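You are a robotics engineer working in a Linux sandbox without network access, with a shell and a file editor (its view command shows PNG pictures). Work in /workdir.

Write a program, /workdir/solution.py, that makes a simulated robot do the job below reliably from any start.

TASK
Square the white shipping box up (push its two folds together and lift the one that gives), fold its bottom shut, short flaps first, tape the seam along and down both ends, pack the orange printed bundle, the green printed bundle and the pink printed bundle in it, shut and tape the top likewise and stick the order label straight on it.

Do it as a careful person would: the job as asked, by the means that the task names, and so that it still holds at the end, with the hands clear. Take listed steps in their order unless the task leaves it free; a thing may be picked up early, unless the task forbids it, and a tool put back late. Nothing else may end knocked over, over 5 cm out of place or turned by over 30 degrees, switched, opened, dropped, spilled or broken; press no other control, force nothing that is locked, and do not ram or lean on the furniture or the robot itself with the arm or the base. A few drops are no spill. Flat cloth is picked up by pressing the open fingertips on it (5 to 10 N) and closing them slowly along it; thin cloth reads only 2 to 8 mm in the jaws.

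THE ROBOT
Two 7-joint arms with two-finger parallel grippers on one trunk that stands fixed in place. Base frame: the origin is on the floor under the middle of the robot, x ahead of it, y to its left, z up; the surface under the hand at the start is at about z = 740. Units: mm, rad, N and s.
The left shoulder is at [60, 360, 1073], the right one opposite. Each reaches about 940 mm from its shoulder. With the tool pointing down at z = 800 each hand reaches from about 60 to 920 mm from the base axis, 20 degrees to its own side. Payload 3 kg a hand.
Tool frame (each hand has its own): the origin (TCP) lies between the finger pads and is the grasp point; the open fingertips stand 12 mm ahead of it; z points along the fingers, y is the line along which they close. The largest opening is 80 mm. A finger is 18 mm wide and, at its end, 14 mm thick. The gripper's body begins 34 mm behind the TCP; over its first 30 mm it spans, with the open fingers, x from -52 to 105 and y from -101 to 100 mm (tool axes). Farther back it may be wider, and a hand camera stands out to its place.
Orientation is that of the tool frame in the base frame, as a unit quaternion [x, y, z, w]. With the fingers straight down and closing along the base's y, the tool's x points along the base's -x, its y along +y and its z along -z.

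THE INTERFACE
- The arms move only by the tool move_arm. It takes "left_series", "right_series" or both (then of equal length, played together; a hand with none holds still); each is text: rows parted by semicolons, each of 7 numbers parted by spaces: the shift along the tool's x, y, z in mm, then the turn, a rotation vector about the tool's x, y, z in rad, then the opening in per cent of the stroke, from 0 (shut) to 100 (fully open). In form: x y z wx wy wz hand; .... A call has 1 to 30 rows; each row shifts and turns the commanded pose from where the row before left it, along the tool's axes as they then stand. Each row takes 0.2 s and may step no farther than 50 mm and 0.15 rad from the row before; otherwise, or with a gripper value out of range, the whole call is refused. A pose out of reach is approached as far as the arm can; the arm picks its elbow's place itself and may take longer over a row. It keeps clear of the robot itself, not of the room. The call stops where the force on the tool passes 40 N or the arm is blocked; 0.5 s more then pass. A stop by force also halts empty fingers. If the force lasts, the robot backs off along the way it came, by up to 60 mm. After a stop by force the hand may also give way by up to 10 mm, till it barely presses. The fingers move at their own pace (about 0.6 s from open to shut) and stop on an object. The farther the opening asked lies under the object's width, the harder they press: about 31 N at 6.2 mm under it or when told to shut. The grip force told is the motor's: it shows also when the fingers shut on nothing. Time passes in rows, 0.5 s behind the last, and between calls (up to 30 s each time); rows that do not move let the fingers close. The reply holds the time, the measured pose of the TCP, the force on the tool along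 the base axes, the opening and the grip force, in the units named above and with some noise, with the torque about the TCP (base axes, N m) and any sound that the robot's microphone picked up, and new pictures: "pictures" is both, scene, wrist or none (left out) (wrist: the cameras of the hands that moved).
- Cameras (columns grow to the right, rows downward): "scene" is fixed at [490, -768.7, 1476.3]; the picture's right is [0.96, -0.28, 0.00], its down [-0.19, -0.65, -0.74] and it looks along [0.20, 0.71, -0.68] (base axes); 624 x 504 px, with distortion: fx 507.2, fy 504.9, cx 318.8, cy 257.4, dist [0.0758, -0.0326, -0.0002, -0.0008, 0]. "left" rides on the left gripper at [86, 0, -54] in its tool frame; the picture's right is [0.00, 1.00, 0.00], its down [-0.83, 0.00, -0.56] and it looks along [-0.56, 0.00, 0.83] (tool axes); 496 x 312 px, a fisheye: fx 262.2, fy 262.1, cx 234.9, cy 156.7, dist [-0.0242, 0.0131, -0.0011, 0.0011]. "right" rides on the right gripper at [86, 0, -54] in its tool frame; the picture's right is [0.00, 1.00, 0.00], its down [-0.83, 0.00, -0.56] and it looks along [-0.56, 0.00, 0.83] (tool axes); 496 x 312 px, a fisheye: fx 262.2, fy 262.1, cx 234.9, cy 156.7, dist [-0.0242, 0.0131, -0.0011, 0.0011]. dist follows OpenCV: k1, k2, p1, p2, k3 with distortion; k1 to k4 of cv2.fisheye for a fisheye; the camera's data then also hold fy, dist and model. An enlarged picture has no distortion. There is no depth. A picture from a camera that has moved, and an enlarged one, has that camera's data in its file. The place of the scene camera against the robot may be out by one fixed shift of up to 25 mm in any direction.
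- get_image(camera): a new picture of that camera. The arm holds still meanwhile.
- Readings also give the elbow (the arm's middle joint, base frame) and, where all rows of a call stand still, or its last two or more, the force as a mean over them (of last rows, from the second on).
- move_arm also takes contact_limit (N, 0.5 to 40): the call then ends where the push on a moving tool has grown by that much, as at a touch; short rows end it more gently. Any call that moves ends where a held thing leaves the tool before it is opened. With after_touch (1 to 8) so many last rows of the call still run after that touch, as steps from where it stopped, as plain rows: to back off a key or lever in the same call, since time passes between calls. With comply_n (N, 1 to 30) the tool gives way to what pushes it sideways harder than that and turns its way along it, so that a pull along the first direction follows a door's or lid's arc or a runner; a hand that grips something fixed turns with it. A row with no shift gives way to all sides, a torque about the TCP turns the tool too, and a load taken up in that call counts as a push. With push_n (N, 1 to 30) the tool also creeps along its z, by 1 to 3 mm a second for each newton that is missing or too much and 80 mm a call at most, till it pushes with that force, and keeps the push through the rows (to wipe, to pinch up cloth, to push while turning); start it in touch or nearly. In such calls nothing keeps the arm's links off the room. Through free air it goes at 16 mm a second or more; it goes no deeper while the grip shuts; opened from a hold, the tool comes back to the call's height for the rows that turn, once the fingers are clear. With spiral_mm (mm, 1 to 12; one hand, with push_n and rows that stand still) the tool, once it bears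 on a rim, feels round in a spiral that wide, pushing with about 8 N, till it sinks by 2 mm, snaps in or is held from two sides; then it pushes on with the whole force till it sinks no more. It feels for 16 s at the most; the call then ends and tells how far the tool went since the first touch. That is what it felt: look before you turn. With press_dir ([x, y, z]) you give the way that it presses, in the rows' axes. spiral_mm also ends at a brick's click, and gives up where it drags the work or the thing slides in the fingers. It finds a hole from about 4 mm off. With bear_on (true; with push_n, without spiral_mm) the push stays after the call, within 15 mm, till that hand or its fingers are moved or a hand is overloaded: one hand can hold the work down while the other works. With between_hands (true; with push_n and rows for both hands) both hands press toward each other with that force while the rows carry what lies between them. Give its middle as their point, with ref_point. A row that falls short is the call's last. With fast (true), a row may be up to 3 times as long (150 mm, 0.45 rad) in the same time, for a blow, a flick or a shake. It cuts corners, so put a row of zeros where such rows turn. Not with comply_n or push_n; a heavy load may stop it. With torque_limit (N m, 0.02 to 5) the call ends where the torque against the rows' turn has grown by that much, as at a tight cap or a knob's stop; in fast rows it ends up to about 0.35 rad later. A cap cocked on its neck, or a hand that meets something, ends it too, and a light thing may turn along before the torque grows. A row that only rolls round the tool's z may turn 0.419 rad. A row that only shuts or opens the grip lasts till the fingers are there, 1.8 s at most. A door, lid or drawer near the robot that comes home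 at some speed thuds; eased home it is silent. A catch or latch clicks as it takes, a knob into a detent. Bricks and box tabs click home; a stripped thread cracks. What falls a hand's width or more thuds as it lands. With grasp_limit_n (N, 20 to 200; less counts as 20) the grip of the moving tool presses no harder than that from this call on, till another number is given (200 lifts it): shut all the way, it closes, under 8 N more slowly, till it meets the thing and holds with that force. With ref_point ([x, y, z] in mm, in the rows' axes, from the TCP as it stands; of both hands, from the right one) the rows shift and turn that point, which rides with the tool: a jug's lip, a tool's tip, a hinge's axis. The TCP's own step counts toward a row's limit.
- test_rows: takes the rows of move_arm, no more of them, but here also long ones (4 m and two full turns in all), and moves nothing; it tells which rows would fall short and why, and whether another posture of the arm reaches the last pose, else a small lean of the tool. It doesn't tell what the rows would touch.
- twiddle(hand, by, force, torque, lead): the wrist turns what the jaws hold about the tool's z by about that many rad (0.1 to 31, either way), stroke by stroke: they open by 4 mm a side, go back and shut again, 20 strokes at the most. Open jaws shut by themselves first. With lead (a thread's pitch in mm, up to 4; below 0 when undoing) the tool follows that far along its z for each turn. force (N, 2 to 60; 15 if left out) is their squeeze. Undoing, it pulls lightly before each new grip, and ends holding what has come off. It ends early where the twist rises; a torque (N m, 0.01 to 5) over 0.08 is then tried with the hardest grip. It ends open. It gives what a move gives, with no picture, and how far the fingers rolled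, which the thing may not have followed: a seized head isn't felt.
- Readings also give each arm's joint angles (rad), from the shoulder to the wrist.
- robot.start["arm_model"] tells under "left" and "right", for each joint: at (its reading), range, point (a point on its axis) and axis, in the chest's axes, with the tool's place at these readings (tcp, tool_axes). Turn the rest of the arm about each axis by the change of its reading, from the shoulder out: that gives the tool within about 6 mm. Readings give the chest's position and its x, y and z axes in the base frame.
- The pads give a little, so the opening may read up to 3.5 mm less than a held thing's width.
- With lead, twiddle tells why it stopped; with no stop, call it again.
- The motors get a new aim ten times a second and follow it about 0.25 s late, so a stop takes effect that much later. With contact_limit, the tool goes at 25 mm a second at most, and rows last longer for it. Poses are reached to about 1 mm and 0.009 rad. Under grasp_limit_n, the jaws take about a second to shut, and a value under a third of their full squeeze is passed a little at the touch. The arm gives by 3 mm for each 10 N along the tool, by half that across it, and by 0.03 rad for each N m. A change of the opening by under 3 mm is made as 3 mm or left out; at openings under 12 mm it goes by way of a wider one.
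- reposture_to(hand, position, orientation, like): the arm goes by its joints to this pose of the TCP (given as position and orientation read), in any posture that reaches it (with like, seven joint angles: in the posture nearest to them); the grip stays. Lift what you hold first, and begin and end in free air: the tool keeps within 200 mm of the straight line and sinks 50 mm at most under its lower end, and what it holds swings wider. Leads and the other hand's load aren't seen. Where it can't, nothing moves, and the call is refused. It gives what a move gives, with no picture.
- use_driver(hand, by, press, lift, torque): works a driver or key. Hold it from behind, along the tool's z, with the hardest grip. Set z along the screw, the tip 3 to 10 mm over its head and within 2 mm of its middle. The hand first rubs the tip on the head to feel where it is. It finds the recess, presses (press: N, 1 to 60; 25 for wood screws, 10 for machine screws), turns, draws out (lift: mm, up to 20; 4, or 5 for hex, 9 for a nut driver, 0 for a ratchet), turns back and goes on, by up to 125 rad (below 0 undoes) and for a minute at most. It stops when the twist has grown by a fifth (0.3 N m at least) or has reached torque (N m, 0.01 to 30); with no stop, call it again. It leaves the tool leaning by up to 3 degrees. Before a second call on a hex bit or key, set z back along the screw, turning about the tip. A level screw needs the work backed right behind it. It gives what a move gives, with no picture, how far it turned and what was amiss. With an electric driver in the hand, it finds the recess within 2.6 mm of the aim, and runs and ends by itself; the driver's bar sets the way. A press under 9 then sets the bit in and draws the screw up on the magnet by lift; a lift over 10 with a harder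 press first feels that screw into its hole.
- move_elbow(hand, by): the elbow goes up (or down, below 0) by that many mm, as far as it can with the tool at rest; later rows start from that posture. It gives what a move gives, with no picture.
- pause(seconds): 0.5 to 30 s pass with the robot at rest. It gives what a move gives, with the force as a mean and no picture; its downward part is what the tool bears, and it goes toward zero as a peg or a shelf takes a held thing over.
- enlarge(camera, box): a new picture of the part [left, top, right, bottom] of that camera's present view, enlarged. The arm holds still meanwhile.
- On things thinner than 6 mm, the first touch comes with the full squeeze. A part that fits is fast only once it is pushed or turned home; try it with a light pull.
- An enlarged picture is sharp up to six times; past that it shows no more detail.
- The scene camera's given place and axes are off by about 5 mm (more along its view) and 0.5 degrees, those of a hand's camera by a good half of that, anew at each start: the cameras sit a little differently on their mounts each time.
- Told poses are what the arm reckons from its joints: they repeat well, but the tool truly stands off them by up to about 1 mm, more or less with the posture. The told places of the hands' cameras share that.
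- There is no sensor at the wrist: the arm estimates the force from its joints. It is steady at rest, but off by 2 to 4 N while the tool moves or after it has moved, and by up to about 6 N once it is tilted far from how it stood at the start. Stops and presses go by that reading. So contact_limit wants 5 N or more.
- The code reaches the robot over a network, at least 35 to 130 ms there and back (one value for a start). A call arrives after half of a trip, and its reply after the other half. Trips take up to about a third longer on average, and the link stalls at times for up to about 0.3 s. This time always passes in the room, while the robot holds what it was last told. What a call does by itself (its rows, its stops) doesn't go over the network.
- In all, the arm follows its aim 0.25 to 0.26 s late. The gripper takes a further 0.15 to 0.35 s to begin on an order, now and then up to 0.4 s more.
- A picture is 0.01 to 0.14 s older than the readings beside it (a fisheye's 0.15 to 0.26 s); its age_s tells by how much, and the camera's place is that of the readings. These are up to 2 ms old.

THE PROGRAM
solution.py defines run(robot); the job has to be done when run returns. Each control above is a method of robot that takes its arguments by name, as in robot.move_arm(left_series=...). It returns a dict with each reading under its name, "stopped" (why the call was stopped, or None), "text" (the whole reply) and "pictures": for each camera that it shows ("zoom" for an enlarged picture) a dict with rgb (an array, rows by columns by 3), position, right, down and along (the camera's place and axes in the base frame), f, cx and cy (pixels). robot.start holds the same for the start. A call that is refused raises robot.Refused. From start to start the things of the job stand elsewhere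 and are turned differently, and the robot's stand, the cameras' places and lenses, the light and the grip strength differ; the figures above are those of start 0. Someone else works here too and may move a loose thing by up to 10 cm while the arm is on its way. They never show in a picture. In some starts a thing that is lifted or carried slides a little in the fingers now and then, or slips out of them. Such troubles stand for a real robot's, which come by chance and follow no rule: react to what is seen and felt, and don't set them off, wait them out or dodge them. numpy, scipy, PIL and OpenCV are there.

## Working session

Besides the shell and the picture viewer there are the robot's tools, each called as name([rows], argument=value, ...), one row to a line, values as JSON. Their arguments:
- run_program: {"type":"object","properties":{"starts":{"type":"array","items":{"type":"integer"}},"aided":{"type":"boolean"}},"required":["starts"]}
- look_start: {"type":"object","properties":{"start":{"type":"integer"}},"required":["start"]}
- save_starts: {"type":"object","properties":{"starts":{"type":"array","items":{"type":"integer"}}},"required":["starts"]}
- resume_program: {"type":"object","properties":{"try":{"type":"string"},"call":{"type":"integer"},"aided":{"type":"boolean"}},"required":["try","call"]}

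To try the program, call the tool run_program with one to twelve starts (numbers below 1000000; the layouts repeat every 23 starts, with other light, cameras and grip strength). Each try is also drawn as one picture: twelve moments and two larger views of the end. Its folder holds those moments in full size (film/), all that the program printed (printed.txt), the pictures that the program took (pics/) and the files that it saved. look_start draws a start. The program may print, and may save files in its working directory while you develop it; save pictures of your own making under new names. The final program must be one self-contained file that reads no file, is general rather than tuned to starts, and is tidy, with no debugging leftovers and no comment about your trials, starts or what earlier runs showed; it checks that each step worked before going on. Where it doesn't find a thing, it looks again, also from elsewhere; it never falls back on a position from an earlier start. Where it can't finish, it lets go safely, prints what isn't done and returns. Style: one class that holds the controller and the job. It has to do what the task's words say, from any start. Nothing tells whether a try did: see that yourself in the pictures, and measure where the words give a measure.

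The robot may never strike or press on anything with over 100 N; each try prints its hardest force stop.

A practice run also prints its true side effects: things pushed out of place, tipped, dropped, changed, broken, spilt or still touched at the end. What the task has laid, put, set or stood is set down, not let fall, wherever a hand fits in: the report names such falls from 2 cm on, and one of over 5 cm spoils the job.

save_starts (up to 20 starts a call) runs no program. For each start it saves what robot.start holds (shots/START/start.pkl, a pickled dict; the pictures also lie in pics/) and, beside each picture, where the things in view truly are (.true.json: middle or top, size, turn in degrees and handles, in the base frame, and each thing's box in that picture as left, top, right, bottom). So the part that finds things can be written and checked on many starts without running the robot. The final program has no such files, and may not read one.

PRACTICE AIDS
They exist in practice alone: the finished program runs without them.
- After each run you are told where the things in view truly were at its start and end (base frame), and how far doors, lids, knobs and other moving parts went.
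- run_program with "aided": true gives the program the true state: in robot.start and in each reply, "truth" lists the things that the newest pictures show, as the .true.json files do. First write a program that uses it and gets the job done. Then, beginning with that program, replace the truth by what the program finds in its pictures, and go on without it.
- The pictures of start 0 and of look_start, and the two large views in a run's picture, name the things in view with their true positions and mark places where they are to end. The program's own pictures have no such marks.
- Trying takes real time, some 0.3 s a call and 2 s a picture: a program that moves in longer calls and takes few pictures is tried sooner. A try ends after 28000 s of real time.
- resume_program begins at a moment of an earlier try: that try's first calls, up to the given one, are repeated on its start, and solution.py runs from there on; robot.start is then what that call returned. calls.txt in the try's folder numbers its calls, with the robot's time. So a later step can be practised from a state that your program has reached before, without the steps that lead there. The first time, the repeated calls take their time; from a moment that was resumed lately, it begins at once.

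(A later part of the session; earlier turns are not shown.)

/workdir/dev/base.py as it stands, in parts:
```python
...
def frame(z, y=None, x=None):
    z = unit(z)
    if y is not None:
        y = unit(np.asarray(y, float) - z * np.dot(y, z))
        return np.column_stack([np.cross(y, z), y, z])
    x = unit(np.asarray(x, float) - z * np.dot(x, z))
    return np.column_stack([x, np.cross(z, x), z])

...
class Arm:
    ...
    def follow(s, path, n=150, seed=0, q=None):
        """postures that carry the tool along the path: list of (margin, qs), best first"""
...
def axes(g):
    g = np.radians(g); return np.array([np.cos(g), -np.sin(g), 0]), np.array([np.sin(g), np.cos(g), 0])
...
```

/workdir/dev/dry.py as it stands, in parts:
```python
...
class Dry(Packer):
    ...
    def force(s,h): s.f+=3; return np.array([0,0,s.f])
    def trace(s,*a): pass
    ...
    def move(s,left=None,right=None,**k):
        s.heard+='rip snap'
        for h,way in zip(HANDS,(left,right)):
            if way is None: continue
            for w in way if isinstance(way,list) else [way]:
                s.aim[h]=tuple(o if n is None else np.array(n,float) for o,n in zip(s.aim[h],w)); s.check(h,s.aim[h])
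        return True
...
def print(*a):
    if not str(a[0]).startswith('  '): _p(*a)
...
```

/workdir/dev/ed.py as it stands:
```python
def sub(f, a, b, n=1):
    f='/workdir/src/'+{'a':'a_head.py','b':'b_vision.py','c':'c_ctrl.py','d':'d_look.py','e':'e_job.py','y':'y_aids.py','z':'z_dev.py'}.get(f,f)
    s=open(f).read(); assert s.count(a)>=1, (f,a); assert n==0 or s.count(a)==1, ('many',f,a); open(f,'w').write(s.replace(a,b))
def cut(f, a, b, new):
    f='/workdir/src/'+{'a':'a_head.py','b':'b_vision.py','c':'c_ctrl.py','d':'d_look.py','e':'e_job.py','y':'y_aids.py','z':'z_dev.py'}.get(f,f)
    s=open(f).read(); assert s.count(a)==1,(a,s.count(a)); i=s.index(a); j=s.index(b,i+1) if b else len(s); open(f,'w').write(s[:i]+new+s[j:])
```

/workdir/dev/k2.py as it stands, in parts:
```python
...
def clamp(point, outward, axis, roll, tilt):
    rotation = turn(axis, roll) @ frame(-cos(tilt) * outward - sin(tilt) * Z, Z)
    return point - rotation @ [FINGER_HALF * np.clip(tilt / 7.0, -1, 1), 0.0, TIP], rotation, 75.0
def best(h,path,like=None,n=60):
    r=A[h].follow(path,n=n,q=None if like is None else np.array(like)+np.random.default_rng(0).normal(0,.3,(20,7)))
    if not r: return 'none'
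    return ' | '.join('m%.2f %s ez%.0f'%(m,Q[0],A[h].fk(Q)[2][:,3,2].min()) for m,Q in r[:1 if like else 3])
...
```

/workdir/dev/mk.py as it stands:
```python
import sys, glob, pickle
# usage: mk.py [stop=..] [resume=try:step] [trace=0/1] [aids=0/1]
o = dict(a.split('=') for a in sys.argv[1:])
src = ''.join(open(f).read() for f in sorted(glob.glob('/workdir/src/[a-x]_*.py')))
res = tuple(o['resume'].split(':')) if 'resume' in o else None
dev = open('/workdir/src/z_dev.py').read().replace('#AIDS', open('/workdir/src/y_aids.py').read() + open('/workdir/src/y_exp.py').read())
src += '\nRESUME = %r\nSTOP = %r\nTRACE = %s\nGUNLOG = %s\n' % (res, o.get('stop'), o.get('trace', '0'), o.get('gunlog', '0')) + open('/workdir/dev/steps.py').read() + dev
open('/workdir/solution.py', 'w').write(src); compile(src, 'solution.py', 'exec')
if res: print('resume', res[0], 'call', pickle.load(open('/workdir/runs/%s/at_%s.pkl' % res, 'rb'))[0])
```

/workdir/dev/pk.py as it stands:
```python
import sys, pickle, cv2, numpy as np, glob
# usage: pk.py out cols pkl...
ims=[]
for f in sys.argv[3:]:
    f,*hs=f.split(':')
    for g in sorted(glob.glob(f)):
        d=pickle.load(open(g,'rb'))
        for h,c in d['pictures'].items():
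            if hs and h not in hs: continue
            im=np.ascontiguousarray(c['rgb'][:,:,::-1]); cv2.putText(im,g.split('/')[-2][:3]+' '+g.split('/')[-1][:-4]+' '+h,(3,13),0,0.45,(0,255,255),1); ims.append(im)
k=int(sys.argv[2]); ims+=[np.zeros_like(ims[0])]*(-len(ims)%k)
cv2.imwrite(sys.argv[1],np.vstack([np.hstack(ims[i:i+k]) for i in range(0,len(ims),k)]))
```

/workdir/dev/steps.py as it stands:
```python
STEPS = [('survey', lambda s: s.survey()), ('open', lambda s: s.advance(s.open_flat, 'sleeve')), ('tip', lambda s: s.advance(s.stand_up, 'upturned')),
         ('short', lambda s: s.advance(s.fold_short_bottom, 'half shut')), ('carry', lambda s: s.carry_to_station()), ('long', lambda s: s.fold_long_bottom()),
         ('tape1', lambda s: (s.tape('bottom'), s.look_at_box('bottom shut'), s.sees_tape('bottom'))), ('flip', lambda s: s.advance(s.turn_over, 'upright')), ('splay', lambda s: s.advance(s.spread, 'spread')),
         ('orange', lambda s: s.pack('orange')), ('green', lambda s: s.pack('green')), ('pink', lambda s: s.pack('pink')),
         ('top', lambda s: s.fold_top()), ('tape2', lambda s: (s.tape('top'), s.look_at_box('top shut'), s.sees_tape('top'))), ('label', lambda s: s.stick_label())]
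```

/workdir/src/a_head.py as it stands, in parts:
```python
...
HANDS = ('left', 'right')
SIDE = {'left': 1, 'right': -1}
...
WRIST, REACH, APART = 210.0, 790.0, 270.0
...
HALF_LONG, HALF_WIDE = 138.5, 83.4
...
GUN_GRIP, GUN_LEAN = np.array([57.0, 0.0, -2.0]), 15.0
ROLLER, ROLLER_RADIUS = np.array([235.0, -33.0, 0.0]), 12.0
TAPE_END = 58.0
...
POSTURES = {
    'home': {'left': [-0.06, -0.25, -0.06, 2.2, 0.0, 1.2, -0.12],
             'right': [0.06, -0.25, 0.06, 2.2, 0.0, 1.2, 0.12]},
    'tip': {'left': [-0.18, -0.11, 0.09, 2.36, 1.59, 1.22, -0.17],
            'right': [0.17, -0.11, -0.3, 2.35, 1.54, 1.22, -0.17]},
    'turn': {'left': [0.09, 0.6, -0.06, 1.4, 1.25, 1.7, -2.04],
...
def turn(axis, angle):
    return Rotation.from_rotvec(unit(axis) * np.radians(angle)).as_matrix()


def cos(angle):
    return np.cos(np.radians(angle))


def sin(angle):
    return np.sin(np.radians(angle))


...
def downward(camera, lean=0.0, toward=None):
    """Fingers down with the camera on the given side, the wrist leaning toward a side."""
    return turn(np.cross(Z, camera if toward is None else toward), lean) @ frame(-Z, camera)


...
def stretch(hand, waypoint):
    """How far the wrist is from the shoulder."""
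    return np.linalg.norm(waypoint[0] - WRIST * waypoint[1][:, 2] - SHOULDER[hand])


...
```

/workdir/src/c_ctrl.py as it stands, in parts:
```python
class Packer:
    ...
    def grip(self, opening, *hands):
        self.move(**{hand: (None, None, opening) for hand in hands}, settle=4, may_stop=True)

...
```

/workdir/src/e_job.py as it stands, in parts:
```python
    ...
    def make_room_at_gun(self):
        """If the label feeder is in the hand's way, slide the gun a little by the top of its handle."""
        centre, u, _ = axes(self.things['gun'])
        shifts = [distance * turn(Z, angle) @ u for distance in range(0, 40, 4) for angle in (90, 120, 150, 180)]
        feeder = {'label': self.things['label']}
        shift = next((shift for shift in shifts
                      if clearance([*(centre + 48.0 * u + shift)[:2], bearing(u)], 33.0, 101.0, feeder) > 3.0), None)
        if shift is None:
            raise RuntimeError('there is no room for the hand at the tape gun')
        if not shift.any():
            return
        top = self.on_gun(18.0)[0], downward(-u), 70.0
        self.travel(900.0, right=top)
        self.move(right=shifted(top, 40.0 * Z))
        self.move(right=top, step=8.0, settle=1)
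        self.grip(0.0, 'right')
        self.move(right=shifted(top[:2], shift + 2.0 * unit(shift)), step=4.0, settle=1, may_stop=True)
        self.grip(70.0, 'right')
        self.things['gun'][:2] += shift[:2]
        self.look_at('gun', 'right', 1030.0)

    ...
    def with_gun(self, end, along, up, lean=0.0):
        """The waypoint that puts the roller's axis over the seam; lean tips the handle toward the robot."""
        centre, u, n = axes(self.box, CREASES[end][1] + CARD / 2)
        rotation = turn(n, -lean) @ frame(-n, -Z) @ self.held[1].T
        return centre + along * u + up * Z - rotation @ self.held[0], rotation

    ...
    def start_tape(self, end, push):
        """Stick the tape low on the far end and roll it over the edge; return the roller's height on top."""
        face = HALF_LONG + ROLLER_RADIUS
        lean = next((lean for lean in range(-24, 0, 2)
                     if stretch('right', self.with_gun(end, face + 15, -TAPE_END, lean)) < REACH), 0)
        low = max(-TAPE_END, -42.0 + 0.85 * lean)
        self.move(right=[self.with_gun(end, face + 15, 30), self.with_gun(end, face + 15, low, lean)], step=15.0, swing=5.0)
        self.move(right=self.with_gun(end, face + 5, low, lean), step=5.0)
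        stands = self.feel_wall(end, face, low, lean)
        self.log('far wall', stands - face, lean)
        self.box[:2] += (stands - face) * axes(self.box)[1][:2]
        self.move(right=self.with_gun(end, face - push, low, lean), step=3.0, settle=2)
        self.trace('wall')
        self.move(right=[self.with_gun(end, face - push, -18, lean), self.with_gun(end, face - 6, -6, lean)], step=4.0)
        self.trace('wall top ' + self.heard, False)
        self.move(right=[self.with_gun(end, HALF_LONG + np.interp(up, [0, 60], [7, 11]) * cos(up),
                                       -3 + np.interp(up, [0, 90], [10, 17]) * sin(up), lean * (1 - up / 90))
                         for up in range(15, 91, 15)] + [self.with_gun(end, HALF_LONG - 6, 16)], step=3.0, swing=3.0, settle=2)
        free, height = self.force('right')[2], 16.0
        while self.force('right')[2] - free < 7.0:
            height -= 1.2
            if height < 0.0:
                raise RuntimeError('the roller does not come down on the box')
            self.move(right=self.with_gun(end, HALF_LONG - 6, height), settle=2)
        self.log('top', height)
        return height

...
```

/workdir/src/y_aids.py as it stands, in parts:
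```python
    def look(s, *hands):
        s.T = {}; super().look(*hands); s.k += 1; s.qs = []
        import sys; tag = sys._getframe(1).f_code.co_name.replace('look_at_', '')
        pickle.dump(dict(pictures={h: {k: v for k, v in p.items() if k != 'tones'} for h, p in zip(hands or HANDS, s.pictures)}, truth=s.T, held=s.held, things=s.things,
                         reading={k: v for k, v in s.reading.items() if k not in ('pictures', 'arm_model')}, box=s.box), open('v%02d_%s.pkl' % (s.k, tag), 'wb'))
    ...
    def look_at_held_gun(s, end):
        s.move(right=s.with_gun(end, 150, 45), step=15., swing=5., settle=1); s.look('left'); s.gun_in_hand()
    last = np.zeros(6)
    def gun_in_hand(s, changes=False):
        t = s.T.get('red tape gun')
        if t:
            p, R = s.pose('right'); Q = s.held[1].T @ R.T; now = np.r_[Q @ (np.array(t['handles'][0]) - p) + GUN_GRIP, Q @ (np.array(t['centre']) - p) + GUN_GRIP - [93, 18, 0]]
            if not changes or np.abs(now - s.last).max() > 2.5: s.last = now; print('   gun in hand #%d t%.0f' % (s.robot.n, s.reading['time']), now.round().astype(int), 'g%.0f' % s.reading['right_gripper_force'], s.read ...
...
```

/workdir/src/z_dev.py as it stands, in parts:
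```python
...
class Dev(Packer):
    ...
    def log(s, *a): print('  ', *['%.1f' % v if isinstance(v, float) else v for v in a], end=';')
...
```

View /tmp/m.png

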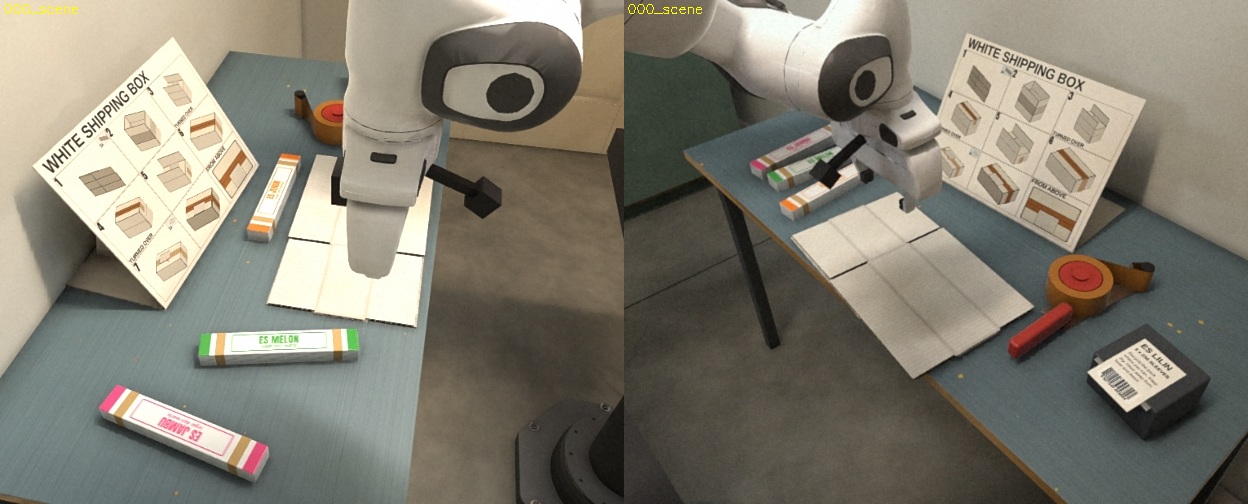

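View /tmp/m2.png

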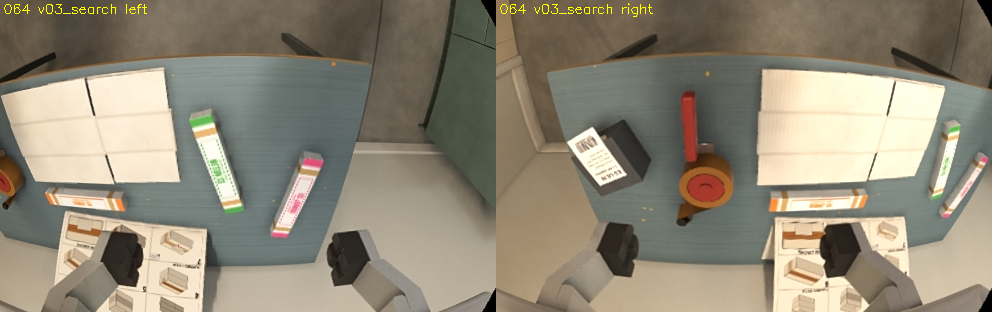

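```bash
cd /workdir/dev; python3 - <<'E'
from ed import *
cut('e',"        self.move(right=[self.with_gun(end, HALF_LONG + np.interp(up, [0, 60], [7, 11]) * cos(up),","        self.log('top', height)",
"""        over_edge = [self.with_gun(end, HALF_LONG + np.interp(up, [0, 60], [7, 10]) * cos(up),
                                   -3 + np.interp(up, [0, 90], [10, 14]) * sin(up), lean * (1 - up / 90))
                     for up in range(15, 91, 15)]
        self.move(right=over_edge + [self.with_gun(end, HALF_LONG - 26, up) for up in (9, 15)], step=3.0, swing=3.0, settle=2)
        self.trace('inside', True)
        free = self.force('right')[2]
        for height in np.arange(13.5, 3.0, -1.5):
            self.move(right=self.with_gun(end, HALF_LONG - 26, height), settle=2)
            if self.force('right')[2] - free > 7.0:
                break
""")
sub('e',"""        self.grip(0.0, 'right')
        in_hand""","""        self.grip(0.0, 'right')
        self.look('right')
        in_hand""")
sub('y',"s.look('left'); s.gun_in_hand()","s.look(); s.gun_in_hand()")
E
cd ..; python3 dev/mk.py resume=065_start0:tape1 stop=flip trace=1
```

```text
resume 065_start0 call 79
```

resume_program(try="065_start0", call=79, aided=true)

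```text
start 0: the program ran to its end; ended at 354 s after 43 calls; force stops 0; side effects: order box back bottom is still touched; tape gun is still touched; picture: runs/066_start0/film.png
truly, at the start (base frame, mm): white shipping box middle [703.0, 70.0, 742.0], turned -90.0 degrees; orange printed bundle middle [728.0, 265.0, 754.0], turned 1.0 degrees; white shipping box inside top [663.0, 70.0, 823.0], turned -90.0 degrees; green printed bundle middle [734.0, 340.0, 754.0], turned -1.0 degrees; pink printed bundle middle [692.0, 502.0, 754.0], turned 147.0 degrees; order label middle [773.0, -465.0, 815.0], turned -90.0 degrees; white shipping box right bottom flap middle [621.0, -145.0, 745.0], turned to -0.0 degrees (shut 90.0, open 0.0); white shipping box right wall middle [703.0, -145.0, 745.0], turned to 2.0 degrees (shut 90.0, open 0.0); red tape gun middle [742.0, -326.0, 769.0], turned 2.0 degrees; white shipping box back bottom flap middle [617.0, -90.0, 751.0], turned to 0.0 degrees (shut 90.0, open 0.0); white shipping box back wall middle [703.0, -90.0, 751.0], turned to 178.0 degrees (shut 90.0, open 0.0); white shipping box right top flap middle [785.0, -145.0, 745.0], turned to -0.0 degrees (shut 90.0, open 0.0); white shipping box back top flap middle [789.0, -90.0, 751.0], turned to 0.0 degrees (shut 90.0, open 0.0); white shipping box left bottom flap middle [621.0, 125.0, 748.0], turned to 0.0 degrees (shut 90.0, open 0.0); label feeder middle [799.0, -465.0, 777.0], turned -90.0 degrees; white shipping box left wall middle [703.0, 125.0, 748.0], turned to 2.0 degrees (shut 90.0, open 0.0)
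truly, at the end (base frame, mm): white shipping box middle [633.0, -128.0, 866.0], turned -19.0 degrees; orange printed bundle middle [728.0, 265.0, 754.0], turned 1.0 degrees; white shipping box inside top [660.0, -51.0, 906.0], turned -19.0 degrees; green printed bundle middle [734.0, 340.0, 754.0], turned -1.0 degrees; pink printed bundle middle [692.0, 502.0, 754.0], turned 147.0 degrees; order label middle [773.0, -465.0, 815.0], turned -90.0 degrees; white shipping box back bottom flap middle [676.0, -12.0, 912.0], turned to 90.5 degrees (shut 90.0, open 0.0); red tape gun middle [440.0, 26.0, 984.0], turned -18.0 degrees; white shipping box back wall middle [689.0, 26.0, 866.0], turned to 91.1 degrees (shut 90.0, open 0.0); white shipping box front bottom flap middle [646.0, -89.0, 912.0], turned to 90.5 degrees (shut 90.0, open 0.0); white shipping box right bottom flap middle [752.0, -82.0, 905.0], turned to 94.2 degrees (shut 90.0, open 0.0); white shipping box left bottom flap middle [570.0, -20.0, 905.0], turned to 94.3 degrees (shut 90.0, open 0.0); white shipping box right wall middle [790.0, -96.0, 866.0], turned to 88.9 degrees (shut 90.0, open 0.0); white shipping box left wall middle [532.0, -6.0, 866.0], turned to 89.0 degrees (shut 90.0, open 0.0); white shipping box right top flap middle [790.0, -96.0, 784.0], turned to -0.0 degrees (shut 90.0, open 0.0); white shipping box front top flap middle [633.0, -127.0, 780.0], turned to 1.3 degrees (shut 90.0, open 0.0)
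truly, parts that move: white shipping box right bottom flap turns from 90 (shut) to 0 (open) degrees: -0 at the start, -0 to 154.9 on the way, 94.2 at the end; white shipping box right wall turns from 90 (shut) to 0 (open) degrees: 2 at the start, 2 to 135 on the way, 88.9 at the end; white shipping box back bottom flap turns from 90 (shut) to 0 (open) degrees: 0 at the start, 0 to 90.5 on the way, 90.5 at the end; white shipping box back wall turns from 90 (shut) to 0 (open) degrees: 178 at the start, 45 to 178 on the way, 91.1 at the end; white shipping box right top flap turns from 90 (shut) to 0 (open) degrees: -0 at the start, -0 to -0 on the way, -0 at the end; white shipping box back top flap turns from 90 (shut) to 0 (open) degrees: 0 at the start, -0.4 to 0.6 on the way, -0.1 at the end; white shipping box left bottom flap turns from 90 (shut) to 0 (open) degrees: 0 at the start, 0 to 154.9 on the way, 94.3 at the end; white shipping box left wall turns from 90 (shut) to 0 (open) degrees: 2 at the start, 2 to 135 on the way, 89 at the end
== tape1 79
   gun v11 1.00 [ 649. -348.    3.] 
   gun v12 1.00 [ 626. -352.    3.] 
at gun #92 t=281 L[552 -14 927] f[-2. 1.5 12.7] w48 j-0.2,0.6,0.4 R[ 683 -350 767] f[ 1.3 -0.6 0.4] w56 j0.2,0.1,-0.2
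   gun in hand #99 t299 [ 0  0  0  0 -1  0] g31 [0.25, -0.38, -0.55] [-3.4 -1.5 -7.6] [ 833 -109 1136]
   far wall -1.1 -18;wall #104 t=307 L[552 -14 927] f[-2.8 2. 13. ] w48 j-0.2,0.6,0.4 R[ 875 -126 1016] f[ 3. -2. -6.8] w22 j1.4,1.1,1.5
wall top rip #105 t=310 L[552 -14 927] f[-1.8 1.5 12.5] w48 j-0.2,0.6,0.4 R[ 878 -126 1067] f[-0.6 -0.9 -7.1] w22 j1.4,1.1,1.6
inside #107 t=319 L[552 -14 927] f[-1.7 1.4 12.7] w48 j-0.2,0.6,0.4 R[ 797 -98 1106] f[-2. -1.2 -7.7] w22 j1.5,1.0,1.2
      BOX[631, -128, 866] y-19 t90 Bw=91 bbf=90 fbf=90 ftf=2 lbf=94 ltf=0 lw=89 rbf=94 rw=89
   top 9.0;middle #113 t=326 L[552 -14 927] f[-0.9 1.3 12.3] w48 j-0.2,0.6,0.4 R[ 779 -92 1099] f[-1.2 -1.1 1.3] w22 j1.5,1.0,1.2
rehold #115 t=333 L[690 6 929] f[-4.5 2.9 9.2] w16 j0.4,1.0,-1.7 R[ 778 -91 1099] f[-2.2 -0.2 0.9] w22 j1.5,1.0,1.2
edge #117 t=343 L[690 6 929] f[-4.3 2.9 9.6] w16 j0.4,1.0,-1.7 R[ 430 31 1073] f[-4.7 1. -1.6] w22 j2.6,0.7,-0.4
   near wall 0.2;  !! call 121 None ['right hand out of reach, approached as far as the arm can: row 12 (row 12: joint 5 at its end (1 is at the shoulder); short by 4.0 mm and 0.0 rad)']
FAILED a pose is out of reach [('<lambda>', 1235), ('tape', 1032), ('move', 1271), ('move', 444)]
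failed #121 t=354 L[691 6 929] f[-0.8 1.2 8.4] w16 j0.4,0.9,-1.7 R[403 40 993] f[-5.6 0.5 -8.4] w22 j2.9,0.9,-0.8
      BOX[633, -128, 866] y-19 t90 Bw=91 bbf=90 fbf=90 ftf=1 lbf=94 lw=89 rbf=94 rtf=-0 rw=89
[[0.049, 0.738, 0.443, 1.503, 0.386, 0.949, -1.749], [1.286, -0.065, -0.485, 2.642, 2.854, 0.871, -0.834]]
```

```bash
cd /workdir/dev; cat k3.py; sed -n 1,30p k2.py; python3 pk.py /tmp/m.png 3 '../runs/066_start0/v1[34]*.pkl'
```

```text
import sys; sys.path.insert(0,'dev')
from k2 import *
def gun(sp,top,a,w,lean):
    c,u,n=axes(sp,top); G=turn(np.cross(Z,-u),lean)@frame(-n,-Z); R=G@downward(-X)
    return c+a*u+w*Z-G@(ROLLER-GUN_GRIP),R
for cx,cy in ((650,-110),(695,-110),(695,-40),(650,40),(650,-190)):
  for yaw in (-10,-20):
    sp=(cx,cy,yaw); c,u,n=axes(sp); o=[]
    h='left'
    def P(z,half,s,dx=0): return clamp(c+z*Z+SIDE[h]*half*n+dx*X,SIDE[h]*n,n,-180*(1-s),-22+58*s)
    for h in HANDS: o.append(best(h,[P(1130,200,0,-70),P(1050,170,0,-45),P(970,140,0,-20),P(850,95,0)]+[P(925,77,s) for s in np.linspace(0,1,13)]+[P(803,77,1),P(950,130,1)],POSTURES['turn'][h])[:5])
    for top in (913.7,835):
        path=[gun(sp,top,*q) for q in [(170,40,0),(160,-58,0),(145,0,0),(60,10,0),(0,10,0),(-40,10,10),(-80,10,25),(-120,10,40),(-145,10,55),(-150,-58,55),(-155,-60,40),(-190,-60,40),(-190,40,20)]]
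        o.append(best('right',path,[0.2,0.24,-0.26,2.03,1.96,1.2,0.84])[:5])
    print(sp,o)
for bar,yaw in (((737,-465),0),((676,-583),-10),((658,-569),23),((841,-529),-20),((861,-425),-2),((850,-431),-22),((734,-627),20),((720,-418),9)):
  for sg in (1,-1):
    c,u,n=axes([*bar,yaw],815)
    def Rp(th): return frame(cos(th)*u-sin(th)*Z,sg*n)
    P=c-18*Rp(32)[:,2]
    print(bar,yaw,sg,best('right',[(P-80*Rp(32)[:,2]+200*Z,Rp(32)),(P-80*Rp(32)[:,2]+20*Z,Rp(32)),(P,Rp(32)),(P+120*Z,Rp(32))]))
for sp in ((650,-110,-20),(695,-40,-20),(650,40,-20),(650,-190,-20)):
  for sg in (1,-1):
    c,u,n=axes(sp,835); c=c-40*n
    def Rp(th): return frame(cos(th)*u-sin(th)*Z,sg*n)
    print('place',sp,sg,best('right',[(c-7*u+130*Z,Rp(45)),(c-7*u+87*Z,Rp(45)),(c-40*u+31*Z,Rp(64))]))
import sys; sys.path.insert(0,'dev')
import base as B, pickle, numpy as np
exec(open('src/a_head.py').read())
np.set_printoptions(precision=2, suppress=True, linewidth=200)
st=pickle.load(open('shots/0/start.pkl','rb')); A={h:B.Arm(st,h) for h in HANDS}
def clamp(point, outward, axis, roll, tilt):
    rotation = turn(axis, roll) @ frame(-cos(tilt) * outward - sin(tilt) * Z, Z)
    return point - rotation @ [FINGER_HALF * np.clip(tilt / 7.0, -1, 1), 0.0, TIP], rotation, 75.0
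def best(h,path,like=None,n=60):
    r=A[h].follow(path,n=n,q=None if like is None else np.array(like)+np.random.default_rng(0).normal(0,.3,(20,7)))
    if not r: return 'none'
    return ' | '.join('m%.2f %s ez%.0f'%(m,Q[0],A[h].fk(Q)[2][:,3,2].min()) for m,Q in r[:1 if like else 3])
if __name__=='__main__':
    S=np.array([60,360,1073.])
    for z in (771,830,900,980,1060,1150):
        o=[]
        for lean in (0,10,20):
            for d in range(900,650,-5):
                p=np.array([60+d,360,z]); R=downward(X,-lean)
                q,e=A['left'].ik(p,R,np.array([[0,1,0,.8,0,1.2,-3.1]]),60,.1)
                if e[0]<1: o.append((lean,d,round(np.linalg.norm(p-210*R[:,2]-S)),round(q[0,3],2))); break
        print(z,o)
    for x0,y,x1 in ((590,-10,650),(655,-60,705),(606,50,655),(590,-150,650)):
        c,u,n=axes([x0,y,-90]); end=np.array([x1+32,y,0])
        for h in HANDS:
            def P(part,apart,lift=0):
                height = 129.0 * sin(90 * part) + 112.0 * cos(90 * part)
                return clamp(c+(end-c)*part+(742+height+lift)*Z-SIDE[h]*apart*u,-SIDE[h]*u,-u,90*part-60,25)
            print('tip',x0,y,h,best(h,[P(0,240,270),P(0,200,130),P(0,180)]+[P(s,129) for s in np.linspace(0,1,7)]+[P(1,200,150)],POSTURES['tip'][h]))
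    for t0,t1 in ((-15,30),(-25,40)):
```

View /tmp/m.png

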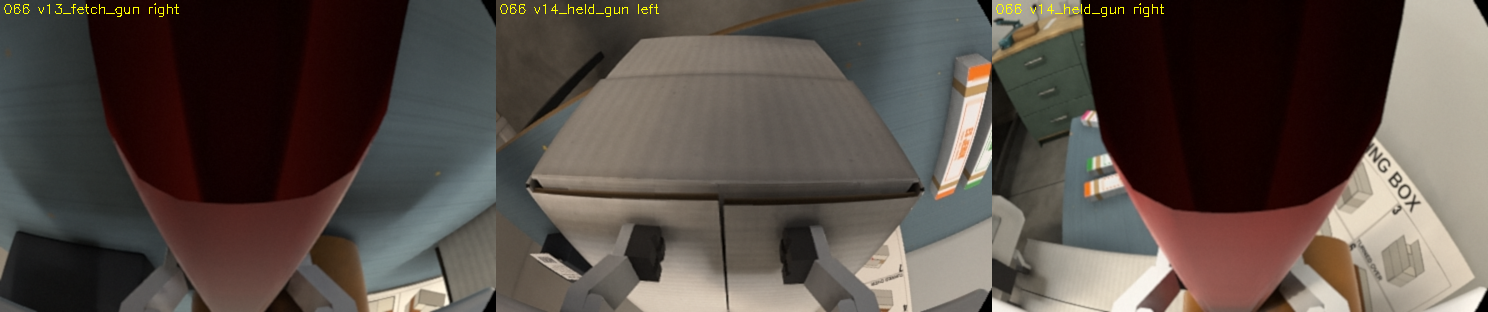

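```bash
cd /workdir; grep -n "class Arm" -A48 dev/base.py | head -75; cat > dev/k4.py <<'E'
import sys; sys.path.insert(0,'dev')
from k2 import *
def gun(sp,top,a,w,lean,gl=15,side=0):
    c,u,n=axes(sp,top); G=turn(n,-lean)@frame(-n,-Z); R=G@downward(-X,gl)
    return c+a*u+w*Z-G@(ROLLER-GUN_GRIP),R
for cx,cy in ((655,-127),(655,-50),(687,-50),(687,-113),(655,0),(650,40)):
  for yaw in (-10,-20,-30):
    o=[]
    for top in (913.7,835):
      for lean in (55,48):
        sp=(cx,cy,yaw)
        r=A['right'].follow([gun(sp,top,-145,-58,lean)],n=60,q=np.array([1.286,-0.065,-0.485,2.642,2.7,0.871,-0.834])+np.random.default_rng(0).normal(0,.3,(20,7)))
        o.append('%.2f(j5 %.2f)'%(r[0][0],r[0][1][0][4]) if r else 'none')
    print(sp,*o)
E
python3 dev/k4.py
```

```text
175:class Arm:
176-    def __init__(s, start, h):
177-        m = start['arm_model'][h]
178-        s.h = h; s.q0 = np.array(m['at']); s.lo, s.hi = np.array(m['range']).T
179-        s.pt = np.array(m['point']) + [0, 0, 1073.1]; s.ax = np.array([unit(a) for a in m['axis']])
180-        s.tcp = np.array(m['tcp']) + [0, 0, 1073.1]; s.R0 = Rot.from_matrix(np.array(m['tool_axes']).T).as_matrix()
181-        s.K = np.array([[[0, -a[2], a[1]], [a[2], 0, -a[0]], [-a[1], a[0], 0]] for a in s.ax]); s.K2 = s.K @ s.K
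182-    def fk(s, q):
183-        """q: (n,7) -> p (n,3), R (n,3,3), joint points (n,7,3), axes (n,7,3)"""
184-        d = np.atleast_2d(q) - s.q0; n = len(d)
185-        R = np.tile(np.eye(3), (n, 1, 1)); t = np.zeros((n, 3)); P = []; A = []
186-        for i in range(7):
187-            P.append(R @ s.pt[i] + t); A.append(R @ s.ax[i])
188-            E = np.eye(3) + np.sin(d[:, i])[:, None, None] * s.K[i] + (1 - np.cos(d[:, i]))[:, None, None] * s.K2[i]
189-            R = R @ E; t = P[-1] - R @ s.pt[i]
190-        return R @ s.tcp + t, R @ s.R0, np.stack(P, 1), np.stack(A, 1)
191-    def margin(s, q): return np.minimum(q - s.lo, s.hi - q).min(-1)
192-    def ik(s, p, R, q, iters=40, center=0.):
193-        q = np.atleast_2d(q).astype(float).copy()
194-        for it in range(iters):
195-            fp, fR, P, A = s.fk(q)
196-            e = np.hstack([(p - fp) / 400, Rot.from_matrix(R @ fR.transpose(0, 2, 1)).as_rotvec()])
197-            J = np.concatenate([np.cross(A, fp[:, None] - P) / 400, A], 2).transpose(0, 2, 1)
198-            Ji = J.transpose(0, 2, 1) @ np.linalg.inv(J @ J.transpose(0, 2, 1) + 1e-3 * np.eye(6))
199-            dq = (Ji @ e[..., None])[..., 0]
200-            if center and it < iters - 4:
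201-                g = center * (np.exp(-(q - s.lo) / 0.25) - np.exp(-(s.hi - q) / 0.25))
202-                dq += g - (Ji @ (J @ g[..., None]))[..., 0]
203-            dq *= np.minimum(1, 0.4 / (np.abs(dq).max(1, keepdims=True) + 1e-9))
204-            q = np.clip(q + dq, s.lo, s.hi)
205-        fp, fR, P, A = s.fk(q)
206-        err = np.linalg.norm(p - fp, axis=1) + 200 * np.linalg.norm(Rot.from_matrix(R @ fR.transpose(0, 2, 1)).as_rotvec(), axis=1)
207-        return q, err
208-    def follow(s, path, n=150, seed=0, q=None):
209-        """postures that carry the tool along the path: list of (margin, qs), best first"""
210-        rng = np.random.default_rng(seed)
211-        q = rng.uniform(s.lo, s.hi, (n, 7)) if q is None else np.atleast_2d(q)
212-        q, err = s.ik(path[0][0], path[0][1], q, 50, 0.3)
213-        q = q[err < 2]; qs = [q]; ok = np.ones(len(q), bool)
214-        if not len(q): return []
215-        for w in path[1:]:
216-            q2, err = s.ik(w[0], w[1], q, 10, 0.1)
217-            ok &= (err < 2) & (np.abs(q2 - q).max(1) < 0.8); q = q2; qs.append(q)
218-        qs = np.stack(qs, 1)[ok]
219-        out = []
220-        for Q in sorted(qs, key=lambda Q: -s.margin(Q).min()):
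221-            if all(np.abs(Q[0] - o[1][0]).max() > 1.0 for o in out): out.append((s.margin(Q).min(), Q))
222-        return out
223-    def report(s, path, **k):
(655, -127, -10) 0.21(j5 2.28) 0.26(j5 2.21) 0.18(j5 2.36) 0.21(j5 2.29)
(655, -127, -20) 0.15(j5 2.71) 0.24(j5 2.63) 0.11(j5 2.75) 0.19(j5 2.67)
(655, -127, -30) none none none none
(655, -50, -10) 0.30(j5 2.53) 0.35(j5 2.44) 0.28(j5 2.59) 0.33(j5 2.51)
(655, -50, -20) none 0.04(j5 2.82) none 0.01(j5 2.85)
(655, -50, -30) none none none none
(687, -50, -10) 0.36(j5 2.47) 0.42(j5 2.37) 0.33(j5 2.53) 0.41(j5 2.46)
(687, -50, -20) 0.02(j5 2.84) 0.11(j5 2.75) 0.01(j5 2.85) 0.08(j5 2.79)
(687, -50, -30) none none none none
(687, -113, -10) 0.29(j5 2.26) 0.35(j5 2.18) 0.28(j5 2.36) 0.31(j5 2.29)
(687, -113, -20) 0.18(j5 2.68) 0.26(j5 2.60) 0.14(j5 2.72) 0.21(j5 2.65)
(687, -113, -30) none none none none
(655, 0, -10) 0.20(j5 2.66) 0.29(j5 2.57) 0.17(j5 2.69) 0.24(j5 2.62)
(655, 0, -20) none none none none
(655, 0, -30) none none none none
(650, 40, -10) 0.11(j5 2.75) 0.20(j5 2.66) 0.09(j5 2.77) 0.16(j5 2.70)
(650, 40, -20) none none none none
(650, 40, -30) none none none none
```

```bash
cd /workdir; cat > dev/k4.py <<'E'
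import sys; sys.path.insert(0,'dev')
from k2 import *
def gun(sp,top,a,w,lean,gl=15,side=0):
    c,u,n=axes(sp,top); G=turn(n,-lean)@frame(-n,-Z); R=G@downward(-X,gl)
    return c+a*u+w*Z-G@(ROLLER-GUN_GRIP),R
face=150.5
for cx,cy in ((655,-127),(655,-50),(687,-50),(687,-113),(655,0),(687,0),(650,40)):
  for yaw in (0,-5,-10,-15):
    o=[]; sp=(cx,cy,yaw); c,u,n=axes(sp)
    for top in (913.7,835):
        lean = next((lean for lean in range(-24, 0, 2) if stretch('right', gun(sp,top, face + 15, -TAPE_END, lean)) < REACH), 0)
        path=[gun(sp,top,*q) for q in [(165,30,0),(165,-50,lean),(140,-50,lean),(140,-6,lean),(120,10,0),(75,10,-6),(0,10,0),(-40,10,10),(-80,10,25),(-120,10,40),(-145,10,52),(-150,-58,52),(-155,-60,40),(-200,-60,40),(-200,60,40),(-100,70,15)]]
        r=A['right'].follow(path,q=np.array([0.2,0.24,-0.26,2.03,1.96,1.2,0.84])+np.random.default_rng(0).normal(0,.3,(20,7)))
        if r:
            Q=r[0][1]; m=np.minimum(Q-A['right'].lo,A['right'].hi-Q); i,j=np.unravel_index(m.argmin(),m.shape)
        o.append('lean%d st%.0f '%(lean,stretch('right',path[1]))+('%.2f(j%d@%d)'%(r[0][0],j+1,i) if r else 'none'))
    def P(z,half,s,dx=0): return clamp(c+z*Z+SIDE[h]*half*n+dx*X,SIDE[h]*n,n,-180*(1-s),-22+58*s)
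    for h in HANDS: o.append(best(h,[P(1130,200,0,-70),P(1050,170,0,-45),P(970,140,0,-20),P(850,95,0)]+[P(925,77,s) for s in np.linspace(0,1,13)]+[P(803,77,1),P(950,130,1)],POSTURES['turn'][h])[:5])
    print(sp,*o)
E
python3 dev/k4.py
```

```text
(655, -127, 0) lean0 st794 0.09(j4@13) lean0 st796 0.09(j4@14) m0.88 m0.96
(655, -127, -5) lean-2 st783 0.10(j4@13) lean-2 st785 0.10(j4@14) m0.85 m0.88
(655, -127, -10) lean-8 st787 0.13(j4@13) lean-6 st781 0.14(j4@13) m0.81 m0.76
(655, -127, -15) lean-14 st788 0.17(j4@13) lean-12 st784 0.17(j4@13) m0.75 m0.64
(655, -50, 0) lean0 st801 0.18(j4@13) lean0 st802 0.20(j4@14) m0.89 m0.92
(655, -50, -5) lean-2 st788 0.23(j4@13) lean0 st782 0.24(j4@13) m0.92 m0.80
(655, -50, -10) lean-6 st783 0.27(j4@13) lean-6 st785 0.27(j4@13) m0.88 m0.69
(655, -50, -15) lean-14 st789 0.15(j5@11) lean-12 st785 0.14(j5@11) m0.83 m0.58
(687, -50, 0) lean0 st833 none lean0 st834 none m0.89 m0.95
(687, -50, -5) lean0 st812 none lean0 st814 none m0.85 m0.91
(687, -50, -10) lean0 st791 0.34(j4@13) lean0 st793 0.35(j4@13) m0.80 m0.79
(687, -50, -15) lean-4 st784 0.22(j5@11) lean-4 st786 0.21(j5@11) m0.72 m0.67
(687, -113, 0) lean0 st827 none lean0 st828 none m0.84 m0.96
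(687, -113, -5) lean0 st808 none lean0 st809 none m0.79 m0.97
(687, -113, -10) lean0 st788 0.23(j4@13) lean0 st789 0.24(j4@14) m0.74 m0.84
(687, -113, -15) lean-4 st782 0.27(j4@13) lean-4 st784 0.27(j4@13) m0.67 m0.72
(655, 0, 0) lean0 st809 none lean0 st811 none m0.90 m0.89
(655, 0, -5) lean0 st788 0.33(j4@13) lean0 st790 0.34(j4@13) m0.95 m0.78
(655, 0, -10) lean-6 st789 0.22(j5@11) lean-4 st783 0.21(j5@11) m0.91 m0.67
(655, 0, -15) lean-12 st787 0.04(j5@11) lean-10 st782 none m0.85 m0.56
(687, 0, 0) lean0 st841 none lean0 st842 none m0.92 m0.92
(687, 0, -5) lean0 st820 none lean0 st821 none m0.88 m0.88
(687, 0, -10) lean0 st798 none lean0 st799 0.28(j5@11) m0.83 m0.77
(687, 0, -15) lean-2 st783 none lean-2 st784 none m0.75 m0.66
(650, 40, 0) lean0 st813 none lean0 st815 none m0.90 m0.87
(650, 40, -5) lean0 st791 0.31(j5@11) lean0 st793 0.30(j5@11) m0.98 m0.75
(650, 40, -10) lean-4 st784 0.13(j5@11) lean-4 st786 0.13(j5@11) m0.94 m0.65
(650, 40, -15) lean-12 st788 none lean-10 st784 none m0.87 m0.55
```

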